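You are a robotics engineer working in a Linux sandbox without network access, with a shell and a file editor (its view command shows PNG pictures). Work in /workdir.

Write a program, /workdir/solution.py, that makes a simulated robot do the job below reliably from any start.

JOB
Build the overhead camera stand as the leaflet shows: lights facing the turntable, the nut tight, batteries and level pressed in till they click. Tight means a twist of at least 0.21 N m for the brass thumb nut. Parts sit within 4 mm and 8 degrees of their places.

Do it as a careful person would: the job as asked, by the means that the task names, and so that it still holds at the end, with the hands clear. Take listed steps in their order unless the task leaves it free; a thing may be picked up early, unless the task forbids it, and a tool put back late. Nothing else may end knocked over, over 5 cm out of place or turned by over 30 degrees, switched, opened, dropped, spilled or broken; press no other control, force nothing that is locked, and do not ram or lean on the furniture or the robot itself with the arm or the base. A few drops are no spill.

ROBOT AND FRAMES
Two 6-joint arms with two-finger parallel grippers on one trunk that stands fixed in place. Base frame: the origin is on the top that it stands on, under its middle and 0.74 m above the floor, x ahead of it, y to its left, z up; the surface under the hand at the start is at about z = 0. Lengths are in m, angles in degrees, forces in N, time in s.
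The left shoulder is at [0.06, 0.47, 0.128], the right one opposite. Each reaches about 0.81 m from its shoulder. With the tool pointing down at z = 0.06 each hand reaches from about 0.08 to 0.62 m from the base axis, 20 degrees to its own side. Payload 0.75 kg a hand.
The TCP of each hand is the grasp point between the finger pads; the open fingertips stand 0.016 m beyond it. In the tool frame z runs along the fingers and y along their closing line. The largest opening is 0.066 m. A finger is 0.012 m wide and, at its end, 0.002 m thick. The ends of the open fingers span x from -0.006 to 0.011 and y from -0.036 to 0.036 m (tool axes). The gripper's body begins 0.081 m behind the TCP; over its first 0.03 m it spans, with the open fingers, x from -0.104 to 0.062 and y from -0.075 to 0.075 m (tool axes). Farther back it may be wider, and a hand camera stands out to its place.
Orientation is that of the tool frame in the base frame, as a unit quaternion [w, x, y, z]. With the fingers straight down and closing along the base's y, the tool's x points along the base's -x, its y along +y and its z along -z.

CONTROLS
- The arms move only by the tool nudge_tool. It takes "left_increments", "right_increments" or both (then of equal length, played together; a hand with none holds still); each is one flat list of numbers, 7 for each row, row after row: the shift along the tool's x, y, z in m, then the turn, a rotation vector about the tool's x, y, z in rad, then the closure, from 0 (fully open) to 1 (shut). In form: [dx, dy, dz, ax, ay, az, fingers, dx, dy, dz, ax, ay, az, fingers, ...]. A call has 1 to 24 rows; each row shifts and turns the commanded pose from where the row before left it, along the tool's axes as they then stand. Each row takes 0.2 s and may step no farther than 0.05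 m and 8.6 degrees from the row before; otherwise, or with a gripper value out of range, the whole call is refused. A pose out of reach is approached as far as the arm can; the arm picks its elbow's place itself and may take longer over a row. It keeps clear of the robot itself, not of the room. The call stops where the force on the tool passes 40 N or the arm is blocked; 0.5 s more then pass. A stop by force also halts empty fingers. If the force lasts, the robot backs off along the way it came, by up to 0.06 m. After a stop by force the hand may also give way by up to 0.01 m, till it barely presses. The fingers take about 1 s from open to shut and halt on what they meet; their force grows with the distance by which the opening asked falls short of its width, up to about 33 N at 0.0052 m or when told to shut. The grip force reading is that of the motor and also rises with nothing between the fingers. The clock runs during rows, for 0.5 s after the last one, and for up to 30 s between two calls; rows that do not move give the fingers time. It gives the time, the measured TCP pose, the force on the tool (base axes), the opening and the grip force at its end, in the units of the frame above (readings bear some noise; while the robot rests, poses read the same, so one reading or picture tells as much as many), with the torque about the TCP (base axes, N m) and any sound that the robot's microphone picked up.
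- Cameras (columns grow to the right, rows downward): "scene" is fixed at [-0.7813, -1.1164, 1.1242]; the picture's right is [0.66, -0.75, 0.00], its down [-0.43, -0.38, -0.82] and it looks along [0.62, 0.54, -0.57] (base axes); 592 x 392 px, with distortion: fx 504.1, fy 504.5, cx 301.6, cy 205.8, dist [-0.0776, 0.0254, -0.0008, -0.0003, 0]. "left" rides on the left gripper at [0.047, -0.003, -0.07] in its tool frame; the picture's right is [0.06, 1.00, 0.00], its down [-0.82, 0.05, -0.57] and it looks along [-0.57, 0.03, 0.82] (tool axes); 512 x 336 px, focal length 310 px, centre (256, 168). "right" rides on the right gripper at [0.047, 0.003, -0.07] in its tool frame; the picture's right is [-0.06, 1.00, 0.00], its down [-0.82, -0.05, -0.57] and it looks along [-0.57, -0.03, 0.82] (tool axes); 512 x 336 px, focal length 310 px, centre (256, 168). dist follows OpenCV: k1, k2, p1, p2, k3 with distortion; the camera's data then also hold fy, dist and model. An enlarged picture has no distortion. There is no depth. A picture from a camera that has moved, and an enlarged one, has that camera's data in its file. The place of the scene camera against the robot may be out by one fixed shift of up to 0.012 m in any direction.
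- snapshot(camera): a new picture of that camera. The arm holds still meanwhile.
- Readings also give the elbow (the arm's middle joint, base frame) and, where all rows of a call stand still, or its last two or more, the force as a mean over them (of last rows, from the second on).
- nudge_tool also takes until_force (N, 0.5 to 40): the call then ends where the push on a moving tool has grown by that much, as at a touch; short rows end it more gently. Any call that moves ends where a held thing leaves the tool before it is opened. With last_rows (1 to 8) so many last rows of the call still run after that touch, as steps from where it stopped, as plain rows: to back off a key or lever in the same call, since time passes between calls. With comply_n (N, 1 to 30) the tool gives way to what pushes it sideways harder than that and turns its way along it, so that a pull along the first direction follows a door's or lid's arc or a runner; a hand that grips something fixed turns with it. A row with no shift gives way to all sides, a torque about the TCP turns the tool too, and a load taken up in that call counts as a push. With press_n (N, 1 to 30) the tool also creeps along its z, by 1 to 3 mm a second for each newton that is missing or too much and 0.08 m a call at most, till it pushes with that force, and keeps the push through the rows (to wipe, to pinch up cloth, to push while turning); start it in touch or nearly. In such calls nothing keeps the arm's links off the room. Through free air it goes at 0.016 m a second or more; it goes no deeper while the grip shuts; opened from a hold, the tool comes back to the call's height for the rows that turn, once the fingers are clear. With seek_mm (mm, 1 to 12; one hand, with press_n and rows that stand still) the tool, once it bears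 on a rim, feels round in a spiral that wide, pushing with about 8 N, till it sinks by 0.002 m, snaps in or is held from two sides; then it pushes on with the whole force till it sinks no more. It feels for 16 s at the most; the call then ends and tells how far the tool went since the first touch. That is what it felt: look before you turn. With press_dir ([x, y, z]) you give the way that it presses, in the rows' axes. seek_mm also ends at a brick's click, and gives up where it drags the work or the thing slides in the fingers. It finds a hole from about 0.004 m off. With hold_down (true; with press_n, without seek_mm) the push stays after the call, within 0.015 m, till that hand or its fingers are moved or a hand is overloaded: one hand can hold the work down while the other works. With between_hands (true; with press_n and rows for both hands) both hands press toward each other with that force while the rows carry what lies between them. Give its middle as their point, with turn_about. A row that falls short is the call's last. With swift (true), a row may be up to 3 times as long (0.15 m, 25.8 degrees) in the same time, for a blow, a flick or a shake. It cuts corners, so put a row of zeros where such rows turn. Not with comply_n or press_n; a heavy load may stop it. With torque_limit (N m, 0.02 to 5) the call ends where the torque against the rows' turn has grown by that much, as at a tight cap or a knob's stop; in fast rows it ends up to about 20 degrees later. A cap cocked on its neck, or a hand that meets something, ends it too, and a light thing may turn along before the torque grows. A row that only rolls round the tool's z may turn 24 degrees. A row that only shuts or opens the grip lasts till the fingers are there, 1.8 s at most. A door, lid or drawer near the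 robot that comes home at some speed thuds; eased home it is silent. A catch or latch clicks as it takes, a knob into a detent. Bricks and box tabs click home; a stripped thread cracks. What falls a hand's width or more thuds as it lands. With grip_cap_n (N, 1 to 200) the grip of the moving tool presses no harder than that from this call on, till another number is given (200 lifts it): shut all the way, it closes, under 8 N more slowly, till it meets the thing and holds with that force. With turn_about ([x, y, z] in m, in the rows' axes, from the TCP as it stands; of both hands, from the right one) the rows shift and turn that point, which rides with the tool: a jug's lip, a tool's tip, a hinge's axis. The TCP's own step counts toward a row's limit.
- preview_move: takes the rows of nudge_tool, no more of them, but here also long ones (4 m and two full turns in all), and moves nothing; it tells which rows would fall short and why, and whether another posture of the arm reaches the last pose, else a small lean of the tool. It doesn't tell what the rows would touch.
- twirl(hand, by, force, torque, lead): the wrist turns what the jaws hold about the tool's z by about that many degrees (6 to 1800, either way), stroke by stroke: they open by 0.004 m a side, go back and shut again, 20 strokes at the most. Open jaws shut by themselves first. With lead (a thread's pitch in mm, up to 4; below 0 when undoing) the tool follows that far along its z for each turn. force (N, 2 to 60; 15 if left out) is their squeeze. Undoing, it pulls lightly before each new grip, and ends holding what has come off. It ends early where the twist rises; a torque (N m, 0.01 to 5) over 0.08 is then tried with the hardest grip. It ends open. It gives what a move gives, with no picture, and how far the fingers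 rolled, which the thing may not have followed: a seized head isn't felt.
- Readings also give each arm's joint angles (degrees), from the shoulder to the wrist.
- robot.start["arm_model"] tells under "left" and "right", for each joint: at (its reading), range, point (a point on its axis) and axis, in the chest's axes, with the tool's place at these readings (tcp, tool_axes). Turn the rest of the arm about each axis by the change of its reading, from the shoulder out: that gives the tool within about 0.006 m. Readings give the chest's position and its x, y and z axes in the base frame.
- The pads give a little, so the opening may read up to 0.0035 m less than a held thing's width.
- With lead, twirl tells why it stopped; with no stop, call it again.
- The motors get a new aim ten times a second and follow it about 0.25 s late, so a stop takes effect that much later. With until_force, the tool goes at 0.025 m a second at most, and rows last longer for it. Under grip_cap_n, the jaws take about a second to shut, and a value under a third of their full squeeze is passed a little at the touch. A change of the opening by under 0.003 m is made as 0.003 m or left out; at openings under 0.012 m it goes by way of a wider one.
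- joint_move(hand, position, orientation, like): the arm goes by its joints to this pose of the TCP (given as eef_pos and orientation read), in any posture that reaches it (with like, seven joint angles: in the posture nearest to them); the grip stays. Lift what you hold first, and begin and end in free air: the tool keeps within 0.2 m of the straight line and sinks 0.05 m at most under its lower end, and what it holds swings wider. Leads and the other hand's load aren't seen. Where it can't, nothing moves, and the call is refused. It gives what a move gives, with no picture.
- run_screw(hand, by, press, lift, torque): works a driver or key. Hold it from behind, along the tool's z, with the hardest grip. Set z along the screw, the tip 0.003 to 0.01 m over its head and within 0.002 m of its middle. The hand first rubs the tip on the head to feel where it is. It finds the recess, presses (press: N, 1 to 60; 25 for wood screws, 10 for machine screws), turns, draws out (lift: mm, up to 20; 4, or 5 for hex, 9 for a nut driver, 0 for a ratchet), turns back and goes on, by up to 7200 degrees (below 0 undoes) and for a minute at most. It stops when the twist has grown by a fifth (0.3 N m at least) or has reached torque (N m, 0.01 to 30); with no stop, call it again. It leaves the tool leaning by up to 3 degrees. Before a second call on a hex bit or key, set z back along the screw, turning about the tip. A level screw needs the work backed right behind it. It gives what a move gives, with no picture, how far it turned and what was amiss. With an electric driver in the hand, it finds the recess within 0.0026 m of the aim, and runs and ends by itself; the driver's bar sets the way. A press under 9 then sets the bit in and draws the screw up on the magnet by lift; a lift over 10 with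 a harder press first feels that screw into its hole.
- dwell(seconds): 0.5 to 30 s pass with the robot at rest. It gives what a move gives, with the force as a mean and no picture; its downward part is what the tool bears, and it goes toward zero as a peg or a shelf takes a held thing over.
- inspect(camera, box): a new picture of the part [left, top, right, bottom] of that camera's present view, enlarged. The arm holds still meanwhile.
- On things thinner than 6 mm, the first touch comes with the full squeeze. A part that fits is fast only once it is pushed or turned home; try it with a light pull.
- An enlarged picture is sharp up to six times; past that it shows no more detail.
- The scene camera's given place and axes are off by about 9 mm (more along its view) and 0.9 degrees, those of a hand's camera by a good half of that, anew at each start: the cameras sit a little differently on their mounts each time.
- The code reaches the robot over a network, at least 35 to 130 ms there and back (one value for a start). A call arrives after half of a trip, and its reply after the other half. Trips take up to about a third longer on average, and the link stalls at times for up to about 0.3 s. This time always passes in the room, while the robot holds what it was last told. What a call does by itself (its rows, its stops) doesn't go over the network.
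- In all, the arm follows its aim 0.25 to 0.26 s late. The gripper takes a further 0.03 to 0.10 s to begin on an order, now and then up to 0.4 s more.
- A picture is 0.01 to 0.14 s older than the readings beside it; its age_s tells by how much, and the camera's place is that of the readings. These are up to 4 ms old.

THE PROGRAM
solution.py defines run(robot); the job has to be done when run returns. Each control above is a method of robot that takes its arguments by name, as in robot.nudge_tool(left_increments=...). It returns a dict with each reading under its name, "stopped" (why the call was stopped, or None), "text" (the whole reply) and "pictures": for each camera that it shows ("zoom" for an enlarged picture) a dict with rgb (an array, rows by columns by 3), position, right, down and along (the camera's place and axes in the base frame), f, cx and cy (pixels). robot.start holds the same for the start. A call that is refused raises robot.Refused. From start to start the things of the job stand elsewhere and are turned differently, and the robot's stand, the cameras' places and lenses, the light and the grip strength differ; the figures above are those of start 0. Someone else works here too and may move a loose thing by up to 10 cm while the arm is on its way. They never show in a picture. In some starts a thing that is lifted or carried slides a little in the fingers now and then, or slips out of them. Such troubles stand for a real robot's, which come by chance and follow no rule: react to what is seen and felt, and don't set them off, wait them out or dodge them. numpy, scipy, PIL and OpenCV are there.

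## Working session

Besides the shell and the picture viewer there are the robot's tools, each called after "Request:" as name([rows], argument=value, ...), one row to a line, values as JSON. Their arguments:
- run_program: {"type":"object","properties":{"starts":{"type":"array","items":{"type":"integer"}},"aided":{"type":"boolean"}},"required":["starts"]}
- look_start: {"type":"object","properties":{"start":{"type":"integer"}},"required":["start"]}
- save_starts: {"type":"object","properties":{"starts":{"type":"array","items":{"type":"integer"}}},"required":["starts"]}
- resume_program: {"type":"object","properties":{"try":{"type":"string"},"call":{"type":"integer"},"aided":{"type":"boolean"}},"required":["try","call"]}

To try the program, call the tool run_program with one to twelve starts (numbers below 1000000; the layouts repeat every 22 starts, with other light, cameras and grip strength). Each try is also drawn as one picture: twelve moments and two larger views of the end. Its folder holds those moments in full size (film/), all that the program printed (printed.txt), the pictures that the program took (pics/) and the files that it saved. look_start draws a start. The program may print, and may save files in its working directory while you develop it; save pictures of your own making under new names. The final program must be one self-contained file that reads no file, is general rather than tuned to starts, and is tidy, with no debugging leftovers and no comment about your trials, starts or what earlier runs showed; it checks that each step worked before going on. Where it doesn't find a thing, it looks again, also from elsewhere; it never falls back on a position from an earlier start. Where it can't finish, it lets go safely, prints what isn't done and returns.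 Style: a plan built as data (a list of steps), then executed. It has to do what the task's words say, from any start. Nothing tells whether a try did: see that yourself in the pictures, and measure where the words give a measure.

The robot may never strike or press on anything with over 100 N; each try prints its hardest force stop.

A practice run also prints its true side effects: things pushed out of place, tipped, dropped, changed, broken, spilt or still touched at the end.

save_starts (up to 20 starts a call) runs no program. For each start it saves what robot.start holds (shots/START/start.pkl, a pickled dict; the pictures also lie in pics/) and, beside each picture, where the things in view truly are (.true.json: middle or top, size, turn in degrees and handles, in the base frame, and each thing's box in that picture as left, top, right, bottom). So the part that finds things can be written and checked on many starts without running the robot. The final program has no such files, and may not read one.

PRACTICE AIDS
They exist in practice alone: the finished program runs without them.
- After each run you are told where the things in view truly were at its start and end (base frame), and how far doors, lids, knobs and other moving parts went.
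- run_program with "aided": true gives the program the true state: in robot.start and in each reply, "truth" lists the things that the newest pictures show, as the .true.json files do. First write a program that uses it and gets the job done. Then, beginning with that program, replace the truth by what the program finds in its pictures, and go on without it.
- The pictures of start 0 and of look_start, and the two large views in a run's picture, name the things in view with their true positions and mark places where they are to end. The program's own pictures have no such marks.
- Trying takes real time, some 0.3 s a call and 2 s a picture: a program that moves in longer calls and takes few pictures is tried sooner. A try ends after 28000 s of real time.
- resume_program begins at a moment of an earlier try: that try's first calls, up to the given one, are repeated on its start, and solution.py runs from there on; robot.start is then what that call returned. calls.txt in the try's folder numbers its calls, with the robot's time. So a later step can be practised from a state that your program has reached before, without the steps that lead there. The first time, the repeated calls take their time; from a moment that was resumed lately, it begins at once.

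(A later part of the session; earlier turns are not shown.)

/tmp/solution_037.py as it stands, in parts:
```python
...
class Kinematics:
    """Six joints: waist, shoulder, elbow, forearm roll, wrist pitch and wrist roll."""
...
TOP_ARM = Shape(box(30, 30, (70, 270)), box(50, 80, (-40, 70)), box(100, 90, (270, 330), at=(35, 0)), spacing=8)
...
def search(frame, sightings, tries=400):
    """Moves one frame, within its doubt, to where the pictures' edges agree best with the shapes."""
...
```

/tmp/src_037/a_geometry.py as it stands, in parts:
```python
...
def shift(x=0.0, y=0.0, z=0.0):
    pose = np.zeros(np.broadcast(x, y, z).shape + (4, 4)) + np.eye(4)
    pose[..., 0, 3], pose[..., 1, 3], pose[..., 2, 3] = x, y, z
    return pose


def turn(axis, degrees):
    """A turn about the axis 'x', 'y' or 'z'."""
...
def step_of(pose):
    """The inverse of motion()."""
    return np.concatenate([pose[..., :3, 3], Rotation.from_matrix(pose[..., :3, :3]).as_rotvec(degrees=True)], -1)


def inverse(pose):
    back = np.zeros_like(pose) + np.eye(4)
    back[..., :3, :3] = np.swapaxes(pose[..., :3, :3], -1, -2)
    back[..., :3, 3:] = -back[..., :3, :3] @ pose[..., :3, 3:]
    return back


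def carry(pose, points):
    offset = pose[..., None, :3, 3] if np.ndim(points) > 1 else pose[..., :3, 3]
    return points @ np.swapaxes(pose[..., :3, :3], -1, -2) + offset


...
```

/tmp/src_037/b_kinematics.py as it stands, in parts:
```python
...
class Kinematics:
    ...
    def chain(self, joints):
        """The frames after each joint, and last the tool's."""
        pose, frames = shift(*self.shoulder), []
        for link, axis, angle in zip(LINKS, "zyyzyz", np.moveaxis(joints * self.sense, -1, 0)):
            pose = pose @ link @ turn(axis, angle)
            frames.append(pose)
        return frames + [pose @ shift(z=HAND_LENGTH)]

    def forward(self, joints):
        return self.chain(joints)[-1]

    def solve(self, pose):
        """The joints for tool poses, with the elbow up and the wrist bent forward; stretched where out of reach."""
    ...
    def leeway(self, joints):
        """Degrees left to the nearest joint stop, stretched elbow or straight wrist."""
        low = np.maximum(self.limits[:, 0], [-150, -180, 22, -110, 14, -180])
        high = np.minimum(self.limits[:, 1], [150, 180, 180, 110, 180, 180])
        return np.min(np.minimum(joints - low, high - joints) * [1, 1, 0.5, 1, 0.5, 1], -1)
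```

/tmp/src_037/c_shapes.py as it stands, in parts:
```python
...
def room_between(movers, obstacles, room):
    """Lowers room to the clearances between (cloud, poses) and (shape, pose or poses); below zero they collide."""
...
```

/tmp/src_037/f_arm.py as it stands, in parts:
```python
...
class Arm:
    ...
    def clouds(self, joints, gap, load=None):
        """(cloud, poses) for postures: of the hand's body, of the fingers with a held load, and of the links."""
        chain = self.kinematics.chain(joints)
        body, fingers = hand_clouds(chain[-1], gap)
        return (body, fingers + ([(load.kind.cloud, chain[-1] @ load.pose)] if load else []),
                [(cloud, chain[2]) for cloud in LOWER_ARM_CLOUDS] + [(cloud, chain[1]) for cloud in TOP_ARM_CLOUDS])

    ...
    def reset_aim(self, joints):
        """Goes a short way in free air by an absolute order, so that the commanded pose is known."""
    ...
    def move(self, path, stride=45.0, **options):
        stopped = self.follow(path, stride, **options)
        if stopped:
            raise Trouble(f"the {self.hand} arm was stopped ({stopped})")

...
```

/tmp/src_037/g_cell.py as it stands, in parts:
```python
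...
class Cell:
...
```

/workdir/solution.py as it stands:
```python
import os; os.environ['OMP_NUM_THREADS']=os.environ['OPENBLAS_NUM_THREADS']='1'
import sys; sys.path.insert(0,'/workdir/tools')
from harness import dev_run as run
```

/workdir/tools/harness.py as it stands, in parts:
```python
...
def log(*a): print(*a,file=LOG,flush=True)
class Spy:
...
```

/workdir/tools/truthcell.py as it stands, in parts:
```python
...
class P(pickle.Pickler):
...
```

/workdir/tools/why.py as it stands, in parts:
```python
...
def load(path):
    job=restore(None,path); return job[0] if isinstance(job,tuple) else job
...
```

```bash
cd /workdir && cp /tmp/solution_037.py solution.py; for k in 15 16 19 21; do echo == $k; grep -E "TROUBLE|   ! .*(reach|stopped)|^  take .*light" runs/039_start$k/log.txt | cut -c1-260 | sed 's/approached as far as the arm can//; s/|.*joints allow.*z of//; s/work_on work carry_out carry_out//' | head -42; done
```

```text
== 15
  take light post left to seat tilt 29 pad [-1.  0. 64.] call 294
  take light post left to seat tilt 30 pad [ 1.  0. 64.] call 342
  take panel light left to seat tilt 0 pad [ 0. -1. 28.] call 398
  take panel light left to seat tilt 0 pad [ 0. -1. 28.] call 438
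   ! 443 nudge_tool None left hand out of reach, : row 4 (row 4: the arm would meet the robot's body; short by 0.005 m and 0.0 degrees): [0.0, -130.0]
  TROUBLE the left arm was stopped (out of reach) < work carry_out put_in bring take settle run_in move
  take panel light left to seat tilt 0 pad [ 0. -1. 28.] call 444
   ! 450 nudge_tool None left hand out of reach, : row 3 (row 3: the arm would meet the robot's body; short by 0.003 m and 0.0 degrees): [0.0, -60.0]
  TROUBLE the left arm was stopped (out of reach) < work carry_out put_in bring take settle run_in move
  take panel light left to seat tilt 0 pad [ 0. -1. 28.] call 450
   ! 457 nudge_tool None left hand out of reach, : row 5 (row 5: the arm would meet the robot's body; short by 0.005 m and 0.0 degrees): [0.0, -120.0]
  TROUBLE the left arm was stopped (out of reach) < work carry_out put_in bring take settle run_in move
  take panel light left to seat tilt 0 pad [ 0. -1. 28.] call 471
   ! 476 nudge_tool None left hand out of reach, : row 2 (row 2: the arm would meet the robot's body; short by 0.004 m and 1.0 degrees): [0.0, -60.0]
  TROUBLE the left arm was stopped (out of reach) < work carry_out put_in bring take settle run_in move
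  take panel light left to seat tilt 0 pad [ 0. -1. 28.] call 476
   ! 482 nudge_tool None left hand out of reach, : row 5 (row 5: the arm would meet the robot's body; short by 0.004 m and 0.0 degrees): [0.0, -120.0]
  TROUBLE the left arm was stopped (out of reach) < work carry_out put_in bring take settle run_in move
  take panel light left to seat tilt 0 pad [ 0. -1. 28.] call 483
   ! 489 nudge_tool None left hand out of reach, : row 3 (row 3: the arm would meet the robot's body; short by 0.004 m and 0.0 degrees): [0.0, -60.0]
  TROUBLE the left arm was stopped (out of reach) < work carry_out put_in bring take settle run_in move
  take panel light left to seat tilt 0 pad [ 0. -1. 28.] call 489
   ! 496 nudge_tool None left hand out of reach, : row 5 (row 5: the arm would meet the robot's body; short by 0.004 m and 0.0 degrees): [0.0, -120.0]
  TROUBLE the left arm was stopped (out of reach) < work carry_out put_in bring take settle run_in move
  take panel light left to seat tilt 0 pad [ 0. -1. 28.] call 510
   ! 515 nudge_tool None left hand out of reach, : row 2 (row 2: the arm would meet the robot's body; short by 0.004 m and 1.0 degrees): [0.0, -60.0]
  TROUBLE the left arm was stopped (out of reach) < work carry_out put_in bring take settle run_in move
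  take panel light left to seat tilt 0 pad [ 0. -1. 28.] call 515
   ! 521 nudge_tool None left hand out of reach, : row 4 (row 4: the arm would meet the robot's body; short by 0.005 m and 0.0 degrees): [0.0, -120.0]
  TROUBLE the left arm was stopped (out of reach) < work carry_out put_in bring take settle run_in move
  take panel light left to seat tilt 0 pad [ 0. -1. 28.] call 521
   ! 527 nudge_tool None left hand out of reach, : row 3 (row 3: the arm would meet the robot's body; short by 0.005 m and 0.0 degrees): [0.0, -60.0]
  TROUBLE the left arm was stopped (out of reach) < work carry_out put_in bring take settle run_in move
  take panel light left to seat tilt 0 pad [ 0. -1. 28.] call 527
   ! 533 nudge_tool None left hand out of reach, : row 4 (row 4: the arm would meet the robot's body; short by 0.004 m and 0.0 degrees): [0.0, -120.0]
  TROUBLE the left arm was stopped (out of reach) < work carry_out put_in bring take settle run_in move
  take panel light left to seat tilt 0 pad [ 0. -1. 28.] call 547
   ! 552 nudge_tool None left hand out of reach, : row 3 (row 3: the arm would meet the robot's body; short by 0.005 m and 0.0 degrees): [0.0, -60.0]
  TROUBLE the left arm was stopped (out of reach) < work carry_out put_in bring take settle run_in move
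  take panel light left to table tilt 30 pad [ 0. -1. 28.] call 552
   ! 561 nudge_tool None left hand out of reach, : row 12 (row 12: the arm would meet the robot's body; short by 0.004 m and 0.0 degrees): [0.0, -20.0]
  take daylight diffuser right to seat tilt 15 pad [ 0.  0. 56.] call 565
== 16
  take light post left to seat tilt 15 pad [-1.  0. 64.] call 249
  take light post left to seat tilt 15 pad [ 1.  0. 64.] call 289
  take panel light left to seat tilt 0 pad [ 0. -1. 28.] call 335
   ! 347 nudge_tool None left hand out of reach, : row 12 (row 12: the arm would meet the robot's body; short by 0.003 m and 0.0 degrees): [100.0, 0.0]
  TROUBLE the left arm was stopped (out of reach) < work carry_out put_in bring take close_in run_in move
  take panel light left to seat tilt 0 pad [ 0. -1. 28.] call 348
   ! 357 nudge_tool None left hand out of reach, : row 10 (row 10: the arm would meet the robot's body; short by 0.005 m and 0.0 degrees): [30.0, 0.0]
  TROUBLE the left arm was stopped (out of reach) < work carry_out put_in bring take close_in run_in move
  take panel light left to seat tilt 0 pad [ 0. -1. 28.] call 358
   ! 370 nudge_tool None left hand out of reach, : row 12 (row 12: the arm would meet the robot's body; short by 0.005 m and 0.0 degrees): [100.0, 0.0]
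  TROUBLE the left arm was stopped (out of reach) < work carry_out put_in bring take close_in run_in move
  take panel light left to seat tilt 15 pad [ 0. -1. 28.] call 389
  take panel light left to seat tilt 15 pad [ 0. -1. 28.] call 426
   ! 435 nudge_tool None left hand out of reach, : row 10 (row 10: the arm would meet the robot's body; short by 0.004 m and 0.0 degrees): [0.0, -20.0]
  TROUBLE the left arm was stopped (out of reach) < work carry_out put_in bring take close_in run_in move
  take panel light left to seat tilt 0 pad [ 0. -1. 28.] call 436
   ! 445 nudge_tool None left hand out of reach, : row 7 (row 7: the arm would meet the robot's body; short by 0.003 m and 0.0 degrees): [140.0, -20.0]
  TROUBLE the left arm was stopped (out of reach) < work carry_out put_in bring take close_in run_in move
  take panel light left to seat tilt 15 pad [ 0. -1. 28.] call 446
   ! 455 nudge_tool None left hand out of reach, : row 10 (row 10: the arm would meet the robot's body; short by 0.005 m and 0.0 degrees): [0.0, -20.0]
  TROUBLE the left arm was stopped (out of reach) < work carry_out put_in bring take close_in run_in move
  take panel light left to seat tilt 0 pad [ 0. -1. 28.] call 469
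   ! 478 nudge_tool None left hand out of reach, : row 7 (row 7: the arm would meet the robot's body; short by 0.004 m and 0.0 degrees): [140.0, -110.0]
  TROUBLE the left arm was stopped (out of reach) < work carry_out put_in bring take close_in run_in move
  take panel light left to seat tilt 15 pad [ 0. -1. 28.] call 479
   ! 490 nudge_tool None left hand out of reach, : row 10 (row 10: the arm would meet the robot's body; short by 0.005 m and 0.0 degrees): [0.0, -20.0]
  TROUBLE the left arm was stopped (out of reach) < work carry_out put_in bring take close_in run_in move
  take panel light left to seat tilt 0 pad [ 0. -1. 28.] call 491
   ! 500 nudge_tool None left hand out of reach, : row 8 (row 8: the arm would meet the robot's body; short by 0.004 m and 0.0 degrees): [0.0, -20.0]
  TROUBLE the left arm was stopped (out of reach) < work carry_out put_in bring take close_in run_in move
  take panel light left to seat tilt 15 pad [ 0. -1. 28.] call 501
   ! 512 nudge_tool None left hand out of reach, : row 10 (row 10: the arm would meet the robot's body; short by 0.005 m and 0.0 degrees): [0.0, -20.0]
  TROUBLE the left arm was stopped (out of reach) < work carry_out put_in bring take close_in run_in move
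  take panel light left to seat tilt 0 pad [ 0. -1. 28.] call 526
   ! 534 nudge_tool None left hand out of reach, : row 8 (row 8: the arm would meet the robot's body; short by 0.005 m and 0.0 degrees): [0.0, -20.0]
  TROUBLE the left arm was stopped (out of reach) < work carry_out put_in bring take close_in run_in move
  take panel light left to seat tilt 15 pad [ 0. -1. 28.] call 535
   ! 544 nudge_tool None left hand out of reach, : row 10 (row 10: the arm would meet the robot's body; short by 0.005 m and 0.0 degrees): [0.0, -20.0]
  TROUBLE the left arm was stopped (out of reach) < work carry_out put_in bring take close_in run_in move
  take panel light left to seat tilt 0 pad [ 0. -1. 28.] call 545
   ! 554 nudge_tool None left hand out of reach, : row 8 (row 8: the arm would meet the robot's body; short by 0.005 m and 0.0 degrees): [140.0, -20.0]
  TROUBLE the left arm was stopped (out of reach) < work carry_out put_in bring take close_in run_in move
== 19
  take light post left to air tilt 74 pad [-2.  0. 43.] call 220
   ! 226 nudge_tool None left hand out of reach, : row 4 (row 4: the arm would meet the robot's body; short by 0.003 m and 0.0 degrees): [0.0, 0.0]
  TROUBLE the left arm was stopped (out of reach) < work carry_out put_in bring take settle run_in move
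  take light post left to table tilt 61 pad [-2.  0. 63.] call 227
  take light post right to seat tilt 30 pad [-2.  0. 63.] call 252
  take light post left to seat tilt 30 pad [ 1.  0. 64.] call 297
  take panel light left to table tilt 0 pad [ 0. -1. 28.] call 348
  take panel light right to seat tilt 0 pad [ 0. -1. 28.] call 374
  take panel light left to seat tilt 0 pad [ 0. -1. 28.] call 421
  take daylight diffuser right to seat tilt 0 pad [ 0.  0. 56.] call 480
  take daylight diffuser right to seat tilt 15 pad [15.  0. 56.] call 526
  take light battery right to seat tilt 30 pad [ 0.  2. 12.] call 588
  take light battery left to table tilt 15 pad [ 0.  2. 29.] call 662
  take light battery left to seat tilt 45 pad [ 0.  2. 45.] call 691
== 21
  take light post left to seat tilt 16 pad [-1.  0. 64.] call 250
  take light post left to seat tilt 30 pad [ 1.  0. 64.] call 299
  take panel light left to seat tilt 0 pad [ 0. -1. 28.] call 349
  take panel light left to table tilt 15 pad [ 0. -1. 28.] call 387
  TROUBLE the panel light is not where it was < work carry_out put_in bring take confirm
  take panel light left to seat tilt 30 pad [ 0. -1. 28.] call 405
  take daylight diffuser right to air tilt 30 pad [-15.   0.  56.] call 460
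  take daylight diffuser left to seat tilt 45 pad [15.  0. 56.] call 476
  take daylight diffuser right to seat tilt 2 pad [ 0.  0. 56.] call 534
  take light battery left to table tilt 30 pad [ 0.  2. 44.] call 584
   ! 609 nudge_tool stopped in row 7 (left hand): the held thing left the tool; the commanded pose is now the measured one left joints allow a turn about the tool's z of: [30.0, -310.0]|stopped in row 7 (left hand): the held thing left the tool; the commanded 
  TROUBLE the left arm was stopped (stopped in row 7 (left hand): the held thing left the tool; the commanded pose is now the measured one) < work carry_out put_in bring set_down settle run_in move
  take light battery left to seat tilt 0 pad [-0. -0. 46.] call 631
  take light battery right to seat tilt 30 pad [ 0.  2. 44.] call 700
   ! 836 nudge_tool stopped in row 9 (left hand): the held thing left the tool; the commanded pose is now the measured one left joints allow a turn about the tool's z of: [180.0, -160.0]|stopped in row 9 (left hand): the held thing left the tool; the commanded
  TROUBLE the left arm was stopped (stopped in row 9 (left hand): the held thing left the tool; the commanded pose is now the measured one) < work carry_out put_in bring take glide move
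```

```bash
cd /workdir && grep -n -B1 -A14 "^FOOT\|^HAND = \|^HAND_BODY\|def hand_clouds" src/*.py | cut -c1-170 | head -90; cat tools/why.py | head -20; ls runs/028_start11; cat runs/028_start11/solution.py | head -40
```

```text
src/d_parts.py-15-FINGERS = {side: finger(side) for side in (-1, 1)}
src/d_parts.py:16:HAND = Shape(box(44, 150, (-105, -78)), box(56, 56, (-165, -105)), box(84, 48, (-140, -86), at=(-66, 0)),
src/d_parts.py-17-             box(42, 30, (-105, -68), at=(42, 0)), box(60, 80, (-225, -165)), spacing=8)
src/d_parts.py-18-LOWER_ARM = Shape(box(40, 40, (40, 170)), box(60, 80, (170, 325)), box(70, 90, (-40, 40)), spacing=8)
src/d_parts.py-19-TOP_ARM = Shape(box(30, 30, (70, 270)), box(50, 80, (-40, 70)), box(100, 90, (270, 330), at=(35, 0)), spacing=8)
src/d_parts.py:20:FOOT = Shape(cylinder(120, (0, 75)), cylinder(205, (0, 14)), box(110, 110, (0, 70), at=(-140, 0)), spacing=8)
src/d_parts.py-21-MAST = Shape(cylinder(105, (0, 105)), taper((-20, 30, -22, 22, 90), (-180, -130, -22, 22, 560)),
src/d_parts.py-22-             box(130, 130, (540, 760), at=(-120, 0)), spacing=8)
src/d_parts.py-23-FINGER_CLOUDS = {side: list(map(skin, shape.solids, (14, 11, 7, 4), (5, 3, 1, 0))) for side, shape in FINGERS.items()}
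src/d_parts.py-24-HAND_CLOUDS = [skin(solid, 16, 7) for solid in HAND.solids]
src/d_parts.py-25-LOWER_ARM_CLOUDS = [skin(solid, 24, 12) for solid in LOWER_ARM.solids]
src/d_parts.py-26-TOP_ARM_CLOUDS = [skin(solid, 24, 12) for solid in TOP_ARM.solids[::2]]
src/d_parts.py-27-
src/d_parts.py-28-
src/d_parts.py:29:def hand_clouds(hands, gap):
src/d_parts.py-30-    """(cloud, poses) for tool poses: of the hand's body, and of the fingers."""
src/d_parts.py-31-    return ([(cloud, hands) for cloud in HAND_CLOUDS],
src/d_parts.py-32-            [(cloud, hands @ shift(y=side * gap / 2)) for side in FINGERS for cloud in FINGER_CLOUDS[side]])
src/d_parts.py-33-
src/d_parts.py-34-
src/d_parts.py-35-def opening(width):
src/d_parts.py-36-    return np.minimum(width + 13, WIDEST)
src/d_parts.py-37-
src/d_parts.py-38-
src/d_parts.py-39-# ---------------------------------------------------------------- the parts, each upright as it is built in
src/d_parts.py-40-
src/d_parts.py-41-# A paint is a mean and a spread of brightness, warmth and greenness, as logarithms relative to the table's colour.
src/d_parts.py-42-BEIGE = (-0.02, 0.0, 0.004), (0.24, 0.02, 0.012)
src/d_parts.py-43-SLATE = (-0.38, -0.22, -0.033), (0.22, 0.022, 0.012)
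"""why.py CP..: what the Route thinks at a checkpoint, with a top view"""
import sys; sys.path.insert(0,'/workdir/tools')
from truthcell import *
import time
def topview(cell,mark=None):
    im=np.full((560,800,3),255,np.uint8); px=lambda p:np.c_[400-p[:,1]*.55,470-p[:,0]*.55].astype(np.int32)
    x0,x1,y0,y1=cell.table; cv2.polylines(im,[px(np.array([[x0,y0],[x0,y1],[x1,y1],[x1,y0]]))],True,(0,0,0))
    for shape,pose,col in [(t.shape,t.world(),(255,0,0) if t is mark else (0,0,255)) for t in cell.things]+[(s,p,(0,150,0)) for s,p in list(cell.feet.values())+cell.fixtures[-1:]]:
        for u,v in px(carry(pose,shape.edges.point)):
            if 0<=u<800 and 0<=v<560: im[v,u]=col
    return im
def load(path):
    job=restore(None,path); return job[0] if isinstance(job,tuple) else job
if __name__=='__main__':
    ims=[]
    for path in sys.argv[1:]:
        job=load(path); cell=job.cell; step=job.undone()[0] if len(job.undone())<17 else None
        import core
        cands=[s for s in job.undone() if s.title in job.parts]; step=cands[-1] if cands else job.undone()[0]
        th=job.part_for(step); seat=job.seat_of(step).world(); cell.shunned=[]
calls.txt
film
film.png
log.txt
pics
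printed.txt
probe.pkl
solution.py
import os; os.environ['OMP_NUM_THREADS']=os.environ['OPENBLAS_NUM_THREADS']='1'
import sys; sys.path.insert(0,'/workdir/tools')
from harness import *
K=int(os.getcwd().split('start')[-1])
def probe(robot):
    cell=Cell(Spy(robot)); L,R=cell.arms; rng=np.random.default_rng(1); out=[]
    for arm in cell.arms:
        arm.move([arm.motors+[0,-14,0,0,0,0]]); arm.reset_aim(PARKED)
    def targets(arm,centre,spread_,n):
        H=shift(*(centre+spread_*rng.uniform(-1,1,(n*30,3))).T)@turn('z',rng.uniform(0,360,n*30))@turn('y',180-rng.uniform(0,80,n*30))@turn('z',rng.uniform(0,360,n*30))
        J=arm.kinematics.solve(H); return J[arm.leeway(J)>8][:n]
    def ask(j):
        line=np.linspace(R.kinematics.solve(R.aim),j,25)[1:]; line=np.linspace(line[7],line[-1],24)
        aims=np.concatenate([[R.aim],R.kinematics.forward(line)]); st=step_of(inverse(aims[:-1])@aims[1:])*np.repeat([.001,DEG],3)
        try: r=robot.preview_move(right_increments=np.c_[st,np.zeros(24)].ravel().tolist())
        except robot.Refused as e: log('refused',e); return
        out.append((L.motors,line,r['text']))
        if len(out)<4: log(r['text'])
    for j in targets(R,np.array([60,-470,80]),np.array([220,220,80]),120): ask(j)
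    for j in targets(R,np.array([20,-30,150]),np.array([130,130,150]),80): ask(j)
    for j in targets(L,np.array([250,0,300]),np.array([60,60,20]),6):
        cell.fixtures.append((UNEXPLORED.shape,shift(z=-40))); 
        try: cell.travel(L,j)
        except Trouble as e: log(e); continue
        for k in targets(R,L.frame.pose[:3,3]-80*L.frame.pose[:3,2],np.array([150,150,150]),50): ask(k)
    pickle.dump((out,robot.start),open('probe.pkl','wb'))
def run(robot):
    if K==11: return probe(robot)
    keep=(1,2,3,5,7,9) if K in (0,2,8) else (11,12,13,14,15)
    core.PLAN=[PLAN[i] for i in keep]
    dev_run(robot)
```

```bash
cd /workdir && cat src/c_shapes.py | sed -n 1,272p | grep -n -A32 "^def room_between\|^class Cloud\|^def cloud"; cat src/a_geometry.py | sed -n 1,60p
```

```text
238:class Cloud:
239-    """Points that stand for a moving body; it reaches pad beyond them."""
240-
241-    def __init__(self, points, pad):
242-        self.points, self.pad = points, pad
243-        self.middle = (points.min(0) + points.max(0)) / 2
244-        self.reach = np.linalg.norm(points - self.middle, axis=1).max() + pad
245-
246-
247-def skin(solid, spacing, pad):
248-    """A cloud over the faces of a four-sided solid."""
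249-    corners = np.array([solid.low, solid.high])[:, [0, 1, 3, 2]].reshape(2, 2, 2, 3)
250-    lengths = [np.linalg.norm(np.diff(corners, axis=k), axis=-1).max() for k in range(3)]
251-    share = grid(*(np.linspace(0, 1, int(length / spacing) + 2) for length in lengths))
252-    share = share[np.any(share % 1 == 0, 1)]
253-    return Cloud(np.einsum("in,jn,kn,ijkc->nc", *([1 - s, s] for s in share.T), corners), pad)
254-
255-
256:def room_between(movers, obstacles, room):
257-    """Lowers room to the clearances between (cloud, poses) and (shape, pose or poses); below zero they collide."""
258-    middles = np.stack([carry(poses, cloud.middle) for cloud, poses in movers], 1)
259-    reaches = np.array([cloud.reach for cloud, _ in movers])
260-    for shape, pose in obstacles:
261-        back = inverse(pose)
262-        beyond = shape.box_distance(carry(back, middles)) - reaches
263-        for k in np.flatnonzero(np.any(beyond < room[:, None], 0)):
264-            (cloud, poses), near = movers[k], (beyond[:, k] < room) & (room > -5)
265-            if near.any():
266-                points = carry((back[near] if back.ndim > 2 else back) @ poses[near], cloud.points)
267-                gaps = shape.box_distance(points)
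268-                close = gaps < room[near, None] + cloud.pad
269-                if close.any():
270-                    gaps[close] = np.maximum(gaps[close], shape.distance(points[close]))
271-                    room[near] = np.minimum(room[near], gaps.min(1) - cloud.pad)
272-    return room
from collections import Counter, namedtuple
from copy import copy
from functools import cached_property
from itertools import islice, product

import cv2
import numpy as np
from scipy.ndimage import label
from scipy.optimize import least_squares
from scipy.sparse.csgraph import dijkstra
from scipy.spatial import cKDTree
from scipy.spatial.transform import Rotation

# ---------------------------------------------------------------- rigid motions (mm, degrees)

DEG = np.pi / 180
UP = np.array([0.0, 0.0, 1.0])


def unit(v):
    return v / np.maximum(np.linalg.norm(v, axis=-1, keepdims=True), 1e-12)


def grid(*axes):
    """All combinations of the given values, one to a row."""
    return np.stack(np.meshgrid(*axes, indexing="ij"), -1).reshape(-1, len(axes)).astype(float)


def shift(x=0.0, y=0.0, z=0.0):
    pose = np.zeros(np.broadcast(x, y, z).shape + (4, 4)) + np.eye(4)
    pose[..., 0, 3], pose[..., 1, 3], pose[..., 2, 3] = x, y, z
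    return pose


def turn(axis, degrees):
    """A turn about the axis 'x', 'y' or 'z'."""
    j, k = {"x": (1, 2), "y": (2, 0), "z": (0, 1)}[axis]
    angle = np.asarray(degrees) * DEG
    pose = np.zeros(angle.shape + (4, 4)) + np.eye(4)
    pose[..., j, j] = pose[..., k, k] = np.cos(angle)
    pose[..., k, j], pose[..., j, k] = np.sin(angle), -np.sin(angle)
    return pose


def motion(step):
    """The pose for a shift step[:3] and a rotation vector step[3:]."""
    step = np.asarray(step, float)
    pose = shift(*step.T[:3])
    pose[..., :3, :3] = Rotation.from_rotvec(step[..., 3:], degrees=True).as_matrix()
    return pose


def step_of(pose):
    """The inverse of motion()."""
    return np.concatenate([pose[..., :3, 3], Rotation.from_matrix(pose[..., :3, :3]).as_rotvec(degrees=True)], -1)


def inverse(pose):
    back = np.zeros_like(pose) + np.eye(4)
    back[..., :3, :3] = np.swapaxes(pose[..., :3, :3], -1, -2)
```

```bash
cd /workdir && cat > /tmp/p0.py <<'EOF'
import sys; sys.path.insert(0,'/workdir/tools')
from truthcell import *
import why,glob
out,start=pickle.load(open('runs/028_start11/probe.pkl','rb'))
n=0
for L,line,text in out[:120]:
    if 'body' in text and n<4: print(text[:700]); n+=1
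for p in sorted(glob.glob('runs/039_start1[569]/cp_mend*.pkl'))[::2]:
    job=why.load(p); cell=job.cell; a=cell.arms[0]; J=a.motors[None]
    hand,fing,links=a.clouds(J,a.gap)
    r=[[room_between([c],[ob],np.array([200.]))[0] for c in hand+fing[::4]] for ob in (cell.feet[a],(TOP_ARM,links[-1][1]))]
    print(p[5:],J[0].round(),np.round(r).astype(int).tolist(), a.offsets.round(1))
EOF
OMP_NUM_THREADS=1 python3 /tmp/p0.py
```

```text
right hand would fall short: row 23, 24 (row 23: the arm would meet the robot's body; short by 0.009 m and 1.0 degrees; no clear posture reaches the last pose from here)
right hand would fall short: row 18, 19, 20, 21, 22, 23, 24 (row 18: the arm would meet the robot's body; short by 0.014 m and 5.0 degrees; no clear posture reaches the last pose from here)
right hand would fall short: row 23, 24 (row 23: the arm would meet the robot's body; short by 0.01 m and 2.0 degrees; no clear posture reaches the last pose from here)
right hand would fall short: row 19, 20, 21, 22, 23, 24 (row 19: the arm would meet the robot's body; short by 0.01 m and 5.0 degrees; no clear posture reaches the last pose from here)
039_start15/cp_mend_443.pkl [-26. -32. 149.  -2.  62. -64.] [[73, 102, 93, 67, 161, 52, 114], [55, 104, 115, 82, 124, 56, 131]] [-0.7 -0.1 -0.1  2.   0.3  0.7]
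039_start15/cp_mend_457.pkl [-25. -32. 149.  -2.  62. -63.] [[73, 102, 93, 66, 161, 52, 114], [54, 102, 115, 80, 123, 55, 129]] [-0.7 -0.1 -0.1  2.   0.3  0.7]
039_start15/cp_mend_482.pkl [-25. -32. 149.  -2.  63. -62.] [[73, 102, 93, 66, 161, 52, 114], [55, 103, 116, 81, 124, 56, 130]] [-0.7 -0.1 -0.1  2.   0.3  0.7]
039_start15/cp_mend_496.pkl [-25. -32. 149.  -2.  63. -62.] [[73, 102, 93, 66, 162, 52, 114], [55, 103, 115, 81, 124, 56, 129]] [-0.7 -0.1 -0.1  2.   0.3  0.7]
039_start15/cp_mend_521.pkl [-25. -32. 148.  -2.  63. -62.] [[75, 104, 95, 68, 164, 54, 116], [56, 104, 116, 81, 125, 56, 130]] [-0.7 -0.1 -0.1  2.   0.3  0.7]
039_start15/cp_mend_533.pkl [-25. -32. 149.  -2.  62. -62.] [[73, 102, 93, 66, 161, 52, 114], [55, 103, 115, 81, 124, 56, 130]] [-0.7 -0.1 -0.1  2.   0.3  0.7]
039_start15/cp_mend_710.pkl [ 48. -13. 103.   8.  76. -41.] [[200, 200, 200, 200, 200, 200, 200], [198, 200, 200, 200, 200, 200, 200]] [-0.7 -0.1 -0.1  2.   0.3  0.7]
039_start16/cp_mend_347.pkl [-11. -24. 152.   4.  51.  37.] [[47, 69, 104, 53, 124, 80, 51], [62, 97, 128, 66, 111, 119, 61]] [ 1.2  0.3  0.4 -3.4  1.2  1. ]
039_start16/cp_mend_370.pkl [-12. -25. 152.   4.  52.  37.] [[45, 71, 107, 51, 126, 83, 49], [60, 95, 126, 64, 110, 116, 58]] [ 1.2  0.3  0.4 -3.4  1.2  1. ]
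039_start16/cp_mend_445.pkl [ 69. -34. 152.   5.  59.  57.] [[58, 90, 80, 59, 147, 106, 39], [40, 87, 102, 64, 108, 113, 41]] [ 1.2  0.3  0.4 -3.4  1.2  1. ]
039_start16/cp_mend_478.pkl [ 69. -34. 152.   4.  59.  58.] [[58, 90, 80, 59, 147, 105, 39], [40, 88, 102, 65, 108, 114, 41]] [ 1.2  0.3  0.4 -3.4  1.2  1. ]
039_start16/cp_mend_500.pkl [ 69. -33. 152.   5.  59.  58.] [[58, 90, 80, 59, 147, 105, 39], [41, 88, 102, 65, 109, 114, 41]] [ 1.2  0.3  0.4 -3.4  1.2  1. ]
039_start16/cp_mend_534.pkl [ 69. -33. 152.   5.  59.  58.] [[58, 90, 80, 59, 147, 104, 39], [41, 88, 102, 66, 109, 115, 42]] [ 1.2  0.3  0.4 -3.4  1.2  1. ]
039_start16/cp_mend_554.pkl [ 69. -33. 152.   4.  58.  58.] [[56, 88, 80, 57, 145, 103, 37], [40, 87, 102, 65, 108, 114, 41]] [ 1.2  0.3  0.4 -3.4  1.2  1. ]
```

```bash
cd /workdir && cat > solution.py <<'EOF'
import os; os.environ['OMP_NUM_THREADS']=os.environ['OPENBLAS_NUM_THREADS']='1'
import sys; sys.path.insert(0,'/workdir/tools')
from harness import *
import time
K=int(os.getcwd().split('start')[-1])
def run(robot):
    cell=Cell(Spy(robot)); rng=np.random.default_rng(K); out=[]; A=cell.arms[K%2]; t0=time.time()
    for arm in cell.arms:
        arm.move([arm.motors+[0,-14,0,0,0,0]]); arm.reset_aim(PARKED)
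    kin=A.kinematics; n=0
    while n<700 and time.time()-t0<900:
        az=rng.uniform(-120,120); d=turn('z',az)[:3,0]
        R=turn('z',rng.uniform(0,360))@turn('y',180-rng.uniform(0,1)**1.2*98)@turn('z',rng.uniform(0,360))
        z=rng.uniform(0,1)**2*330+8
        ref=np.r_[kin.shoulder[:2],z]+ (R[:3,2]*[1,1,0])*rng.uniform(0,110)
        r=np.linspace(300,60,200); H=shift(*(ref+r[:,None]*d).T)@R
        J=kin.solve(H); ok=np.minimum.accumulate(A.leeway(J))>4
        if ok.sum()<30 or np.abs(np.diff(J[ok],axis=0)).max()>8: continue
        J=J[ok]; hand,fing,links=A.clouds(J,66)
        room=room_between(hand+fing,[cell.feet[A],(TOP_ARM,links[-1][1])],np.full(len(J),100.))
        sel=np.flatnonzero((room<99)&(np.minimum.accumulate(room)>5))
        if len(sel)<20 or room[sel].min()>70: continue
        line=J[sel[np.linspace(0,len(sel)-1,20).astype(int)]]
        lead=np.linspace(kin.solve(A.aim),line[0],6)[1:-1]
        line=np.vstack([lead,line]); closure=float(rng.choice([0,0,0.5,1]))
        aims=np.concatenate([[A.aim],kin.forward(line)]); st=step_of(inverse(aims[:-1])@aims[1:])*np.repeat([.001,DEG],3)
        try: rep=robot.preview_move(**{A.hand+'_increments':np.c_[st,np.full(24,closure)].ravel().tolist()})
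        except robot.Refused as e: log('refused',e); continue
        out.append((line,closure,rep['text'])); n+=1
    pickle.dump((out,robot.start,A.hand),open('probe.pkl','wb')); print(n,time.time()-t0)
EOF
```

```text
(no output)
```

Request:
run_program(starts=[10,11], aided=true)

```text
start 10: the program ran to its end; ended at 83 s after 704 calls; force stops 0; side effects: none; picture: runs/040_start10/film.png
truly, at the start (base frame, m): stand base middle [0.351, -0.029, 0.031], turned -94.0 degrees; turntable middle [0.334, -0.282, 0.014], turned -67.0 degrees; camera column middle [0.201, 0.333, 0.1], turned -76.0 degrees; camera arm middle [0.232, 0.198, 0.009], turned 102.0 degrees; small camera middle [0.493, -0.339, 0.025], turned -172.0 degrees; light post middle [0.147, 0.32, 0.046], turned -76.0 degrees; panel light middle [0.404, 0.356, 0.025], turned 41.0 degrees; daylight diffuser middle [0.258, -0.431, 0.038], turned -97.0 degrees; light post middle [0.254, 0.346, 0.046], turned -76.0 degrees; panel light middle [0.408, 0.222, 0.025], turned 125.0 degrees; daylight diffuser middle [0.302, -0.436, 0.038], turned -97.0 degrees; white bounce card middle [0.346, -0.441, 0.049], turned -97.0 degrees; black bounce card middle [0.389, -0.446, 0.049], turned -97.0 degrees; brass thumb nut middle [0.469, -0.243, 0.008], turned 30.0 degrees; bubble level middle [0.05, -0.23, 0.008], turned -94.0 degrees; light battery middle [0.233, 0.494, 0.007], turned -15.0 degrees
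truly, at the end (base frame, m): stand base middle [0.351, -0.029, 0.031], turned -94.0 degrees; turntable middle [0.334, -0.282, 0.014], turned -67.0 degrees; camera column middle [0.201, 0.333, 0.1], turned -76.0 degrees; camera arm middle [0.232, 0.198, 0.009], turned 102.0 degrees; small camera middle [0.493, -0.339, 0.025], turned -172.0 degrees; light post middle [0.147, 0.32, 0.046], turned -76.0 degrees; panel light middle [0.404, 0.356, 0.025], turned 41.0 degrees; daylight diffuser middle [0.258, -0.431, 0.038], turned -97.0 degrees; light post middle [0.254, 0.346, 0.046], turned -76.0 degrees; panel light middle [0.408, 0.222, 0.025], turned 125.0 degrees; daylight diffuser middle [0.302, -0.436, 0.038], turned -97.0 degrees; white bounce card middle [0.346, -0.441, 0.049], turned -97.0 degrees; black bounce card middle [0.389, -0.446, 0.049], turned -97.0 degrees; brass thumb nut middle [0.469, -0.243, 0.008], turned 30.0 degrees; bubble level middle [0.05, -0.23, 0.008], turned -94.0 degrees; light battery middle [0.233, 0.494, 0.007], turned -15.0 degrees
700 155.83586430549622

start 11: the program ran to its end; ended at 87 s after 704 calls; force stops 0; side effects: none; picture: runs/040_start11/film.png
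truly, at the start (base frame, m): stand base middle [0.267, 0.03, 0.031], turned -90.0 degrees; turntable middle [0.245, -0.23, 0.014], turned -97.0 degrees; camera column middle [0.291, 0.384, 0.1], turned -84.0 degrees; camera arm middle [0.089, 0.269, 0.009], turned 2.0 degrees; small camera middle [0.418, -0.253, 0.025], turned -176.0 degrees; light post middle [0.236, 0.379, 0.046], turned -84.0 degrees; panel light middle [0.171, 0.293, 0.025], turned -85.0 degrees; daylight diffuser middle [0.272, -0.424, 0.038], turned -59.0 degrees; light post middle [0.346, 0.39, 0.046], turned -84.0 degrees; panel light middle [0.422, 0.268, 0.025], turned 146.0 degrees; daylight diffuser middle [0.31, -0.402, 0.038], turned -59.0 degrees; white bounce card middle [0.348, -0.38, 0.049], turned -59.0 degrees; black bounce card middle [0.386, -0.357, 0.049], turned -59.0 degrees; brass thumb nut middle [0.037, -0.306, 0.008], turned -180.0 degrees; bubble level middle [0.092, -0.23, 0.008], turned -6.0 degrees; light battery middle [0.277, 0.248, 0.007], turned -76.0 degrees
truly, at the end (base frame, m): stand base middle [0.267, 0.03, 0.031], turned -90.0 degrees; turntable middle [0.245, -0.23, 0.014], turned -97.0 degrees; camera arm middle [0.089, 0.269, 0.009], turned 2.0 degrees; small camera middle [0.418, -0.253, 0.025], turned -176.0 degrees; light post middle [0.236, 0.379, 0.046], turned -84.0 degrees; panel light middle [0.171, 0.293, 0.025], turned -85.0 degrees; daylight diffuser middle [0.272, -0.424, 0.038], turned -59.0 degrees; light post middle [0.346, 0.39, 0.046], turned -84.0 degrees; panel light middle [0.422, 0.268, 0.025], turned 146.0 degrees; daylight diffuser middle [0.31, -0.402, 0.038], turned -59.0 degrees; white bounce card middle [0.348,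 -0.38, 0.049], turned -59.0 degrees; black bounce card middle [0.386, -0.357, 0.049], turned -59.0 degrees; brass thumb nut middle [0.037, -0.306, 0.008], turned -180.0 degrees; bubble level middle [0.092, -0.23, 0.008], turned -6.0 degrees; light battery middle [0.277, 0.248, 0.007], turned -76.0 degrees; light battery middle [0.414, 0.048, 0.007], turned 63.0 degrees
700 158.84153628349304
```

```bash
cd /workdir && cp /tmp/solution_037.py solution.py; cat > /tmp/p1.py <<'EOF'
import sys,re; sys.path.insert(0,'/workdir/tools')
from truthcell import *
import why
from collections import Counter
D=[]; why_=Counter()
for k in (10,11):
    out,start,hand=pickle.load(open(f'runs/040_start{k}/probe.pkl','rb')); kin=Kinematics(start,hand)
    for line,cl,text in out:
        m=re.search(r'fall short: row ([\d, ]+) \(row (\d+): ([^;]*);',text)
        if not m: first=None; why_['none']+=1
        else:
            first=int(m.group(2))-1; why_[m.group(3)+(' lead' if first<=4 else '')]+=1
            if 'body' not in m.group(3) or first<=4: continue
        D.append((k%2,line,cl,first))
print(why_)
cell=why.load('runs/039_start15/cp_mend_443.pkl').cell
rows=[]
for a,line,cl,first in D:
    A=cell.arms[a]
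    J=line[[first-1,first]] if first else line[[-1,-1]]
    hand,fing,links=A.clouds(J,66*(1-cl))
    r=[[room_between(c,[ob],np.full(2,200.)).mean() for c in [[h] for h in hand]+[fing]+[links[:3]]] for ob in (cell.feet[A],(TOP_ARM,links[-1][1]))]
    rows.append(np.r_[first is not None,cl,np.ravel(r)[:-1],J.mean(0)])
rows=np.array(rows); pickle.dump((D,rows),open('/tmp/self.pkl','wb'))
hit=rows[rows[:,0]>0]; free=rows[rows[:,0]==0]
m=hit[:,2:15].min(1); which=hit[:,2:15].argmin(1)
print(len(hit),len(free)); names=[f'{o}-{p}' for o in('foot','top') for p in 'rail neck motor cam wrist fing fore'.split()]
for w in range(13):
    if (which==w).any(): print(names[w],(which==w).sum(),np.percentile(m[which==w],[0,10,50,90,100]).round())
print('free',np.percentile(free[:,2:15].min(1),[0,10,50,90,100]).round())
for cl in (0,.5,1): print(cl,np.percentile(m[hit[:,1]==cl],[0,10,50,90,100]).round())
EOF
OMP_NUM_THREADS=1 python3 /tmp/p1.py
```

```text
Counter({"the arm would meet the robot's body": 877, 'none': 522, "the arm would meet the robot's body lead": 1})
877 522
foot-rail 123 [ 6. 10. 27. 40. 61.]
foot-motor 79 [ 5.  8. 21. 33. 40.]
foot-cam 79 [ 7.  9. 21. 33. 40.]
foot-wrist 2 [ 8.  9. 14. 18. 20.]
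foot-fing 366 [ 4. 13. 26. 42. 57.]
foot-fore 1 [15. 15. 15. 15. 15.]
top-rail 43 [ 7.  8. 17. 39. 50.]
top-motor 41 [ 7.  8. 12. 29. 51.]
top-cam 26 [ 7. 10. 19. 35. 50.]
top-fing 117 [ 5.  8. 16. 30. 45.]
free [-1.  5. 11. 55. 88.]
0 [ 5.  9. 20. 36. 55.]
0.5 [ 5. 10. 23. 38. 50.]
1 [ 4. 11. 28. 44. 61.]
```

```bash
cd /workdir && cat > /tmp/p2.py <<'EOF'
import sys,re; sys.path.insert(0,'/workdir/tools')
from truthcell import *
import why
from scipy.optimize import least_squares
D,rows=pickle.load(open('/tmp/self.pkl','rb'))
cell=why.load('runs/039_start15/cp_mend_443.pkl').cell
T=[];U=[];F=[];G=[];HIT=[];W=[]
for a,line,cl,first in D:
    kin=cell.arms[a].kinematics; j=line[[first-1,first]].mean(0) if first else line[-1]
    ch=kin.chain(j); o=shift(*-kin.shoulder[:2])
    T.append(o@ch[-1]);U.append(o@ch[1]);F.append(o@ch[2]);W.append(o@ch[0]);G.append(66*(1-cl));HIT.append(first is not None)
T,U,F,W,G,HIT=map(np.array,(T,U,F,W,G,HIT)); pickle.dump((T,U,F,W,G,HIT),open('/tmp/self2.pkl','wb'))
def segpts(P,a,b,n=9): s=np.linspace(0,1,n)[:,None]; return carry(P,np.array(a)*(1-s)+np.array(b)*s)
def dseg(p,P,a,b):
    q=np.einsum('nij,nkj->nki',inverse(P)[:,:3,:3],p)+inverse(P)[:,None,:3,3]; a,b=np.array(a,float),np.array(b,float)
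    t=np.clip((q-a)@(b-a)/((b-a)@(b-a)),0,1); return np.linalg.norm(q-a-t[...,None]*(b-a),axis=-1)
def dcyl(p,R,H): 
    dr=np.hypot(p[...,0],p[...,1])-R; dz=p[...,2]-H
    return np.hypot(np.maximum(dr,0),np.maximum(dz,0))+np.minimum(np.maximum(dr,dz),0)
I=np.tile(np.eye(4),(len(T),1,1))
def parts(x):
    h=[(segpts(T,(x[0],-x[1],x[2]),(x[0],x[1],x[2])),x[3]),(segpts(T,(x[4],0,x[5]),(x[6],0,x[7])),x[8]),(segpts(T,(x[9],0,x[10]),(x[11],0,x[12])),x[13]),
       (np.concatenate([segpts(T,(x[14],s*x[15],x[16]),(x[14],s*x[17],x[18]),5) for s in(-1,1)],1),x[19]),(segpts(T,(0,0,-200),(0,0,-120)),x[20])]
    return np.array([[ (d(p).min(1)-r) for p,r in h] for d in (lambda p:dcyl(p,x[21],x[22]),lambda p:dcyl(p,x[23],x[24]),lambda p:dseg(p,U,(0,0,0),(0,0,300))-x[25],lambda p:dseg(p,U,(0,-x[26],x[27]),(0,x[26],x[27]))-x[28],lambda p:dseg(p,I,(0,0,0),(0,0,x[29]))-x[30])])
x0=np.array([0,60,-90,20, -90,-110,-30,-110,30, 42,-85,30,-85,25, 0,35,10,45,-70,10, 35, 75,75,115,20,25,20,10,45,100,60.])
def res(x):
    m=parts(x).reshape(-1,len(T)).min(0); return np.r_[np.where(HIT,m,np.minimum(m,0)),0.02*(x-x0)]
best=None; rng=np.random.default_rng(0)
for k in range(6):
    s=least_squares(res,x0+(k>0)*rng.normal(0,10,len(x0)),loss='soft_l1',f_scale=3,max_nfev=40,diff_step=None); print(k,s.cost)
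    if best is None or s.cost<best.cost: best=s
x=best.x; print(x.round().tolist()); P=parts(x); m=P.reshape(-1,len(T)).min(0); w=P.reshape(-1,len(T)).argmin(0)
print(np.percentile(m[HIT],[0,2,10,50,90,98,100]).round(1),np.percentile(m[~HIT],[0,2,10]).round(1))
print(np.bincount(w[HIT],minlength=25).reshape(5,5))
EOF
OMP_NUM_THREADS=1 timeout 550 python3 /tmp/p2.py
```

```text
0 6855.585089975189
1 6086.333436546318
2 6320.630721594667
3 6846.02685246942
4 6430.984409559488
5 6956.697990666858
[-3.0, 38.0, -90.0, -13.0, -92.0, -118.0, -90.0, -111.0, -28.0, 55.0, -87.0, 27.0, -81.0, -39.0, 2.0, 29.0, -7.0, 62.0, -75.0, -33.0, -19.0, 155.0, 138.0, 162.0, 117.0, 33.0, 25.0, 41.0, 100.0, 87.0, 116.0]
[-17.9 -10.2  -5.4   0.3   6.7  10.3  13.1] [-24.3  -7.3  -1.8]
[[ 82  23  34 143   2]
 [139  40  24 272   2]
 [  0   0   0   0   0]
 [  6   1   0  71   0]
 [  0   5   0  33   0]]
```

```bash
cd /workdir && cat > /tmp/p3.py <<'EOF'
import sys,re; sys.path.insert(0,'/workdir/tools')
from truthcell import *
T,U,F,W,G,HIT=pickle.load(open('/tmp/self2.pkl','rb')); D,rows=pickle.load(open('/tmp/self.pkl','rb'))
im=np.full((500,1200,3),255,np.uint8)
col=lambda v:tuple(int(c) for c in cv2.applyColorMap(np.uint8([[np.clip(v,0,1)*255]]),cv2.COLORMAP_JET)[0,0])
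for t,g,h,r in zip(T,G,HIT,rows):
    if not h: continue
    w=r[2:15].argmin()
    if w not in(5,12): continue
    p=carry(t,np.array([[0,s*g/2,16.] for s in(-1,1)])); p=p[np.argmin(np.hypot(*p[:,:2].T))]
    cv2.circle(im,(int(300-p[1]*1.5),int(300-p[0]*1.5)),3,col(p[2]/330),-1)
    cv2.circle(im,(int(620+np.hypot(*p[:2])*1.4),int(490-p[2]*1.4)),3,col(abs(np.arctan2(p[1],p[0]))/DEG/130),-1)
    cv2.circle(im,(int(920+np.hypot(*p[:2])*1.4),int(490-p[2]*1.4)),3,col(g/66),-1)
for r in(50,100,150):
    cv2.circle(im,(300,300),int(r*1.5),(150,150,150))
    for x in(620,920): cv2.line(im,(int(x+r*1.4),0),(int(x+r*1.4),500),(150,150,150))
for z in(0,100,200,300): cv2.line(im,(620,int(490-z*1.4)),(1200,int(490-z*1.4)),(150,150,150))
cv2.imwrite('/tmp/p3.png',im)
EOF
OMP_NUM_THREADS=1 python3 /tmp/p3.py
```

```text
(no output)
```

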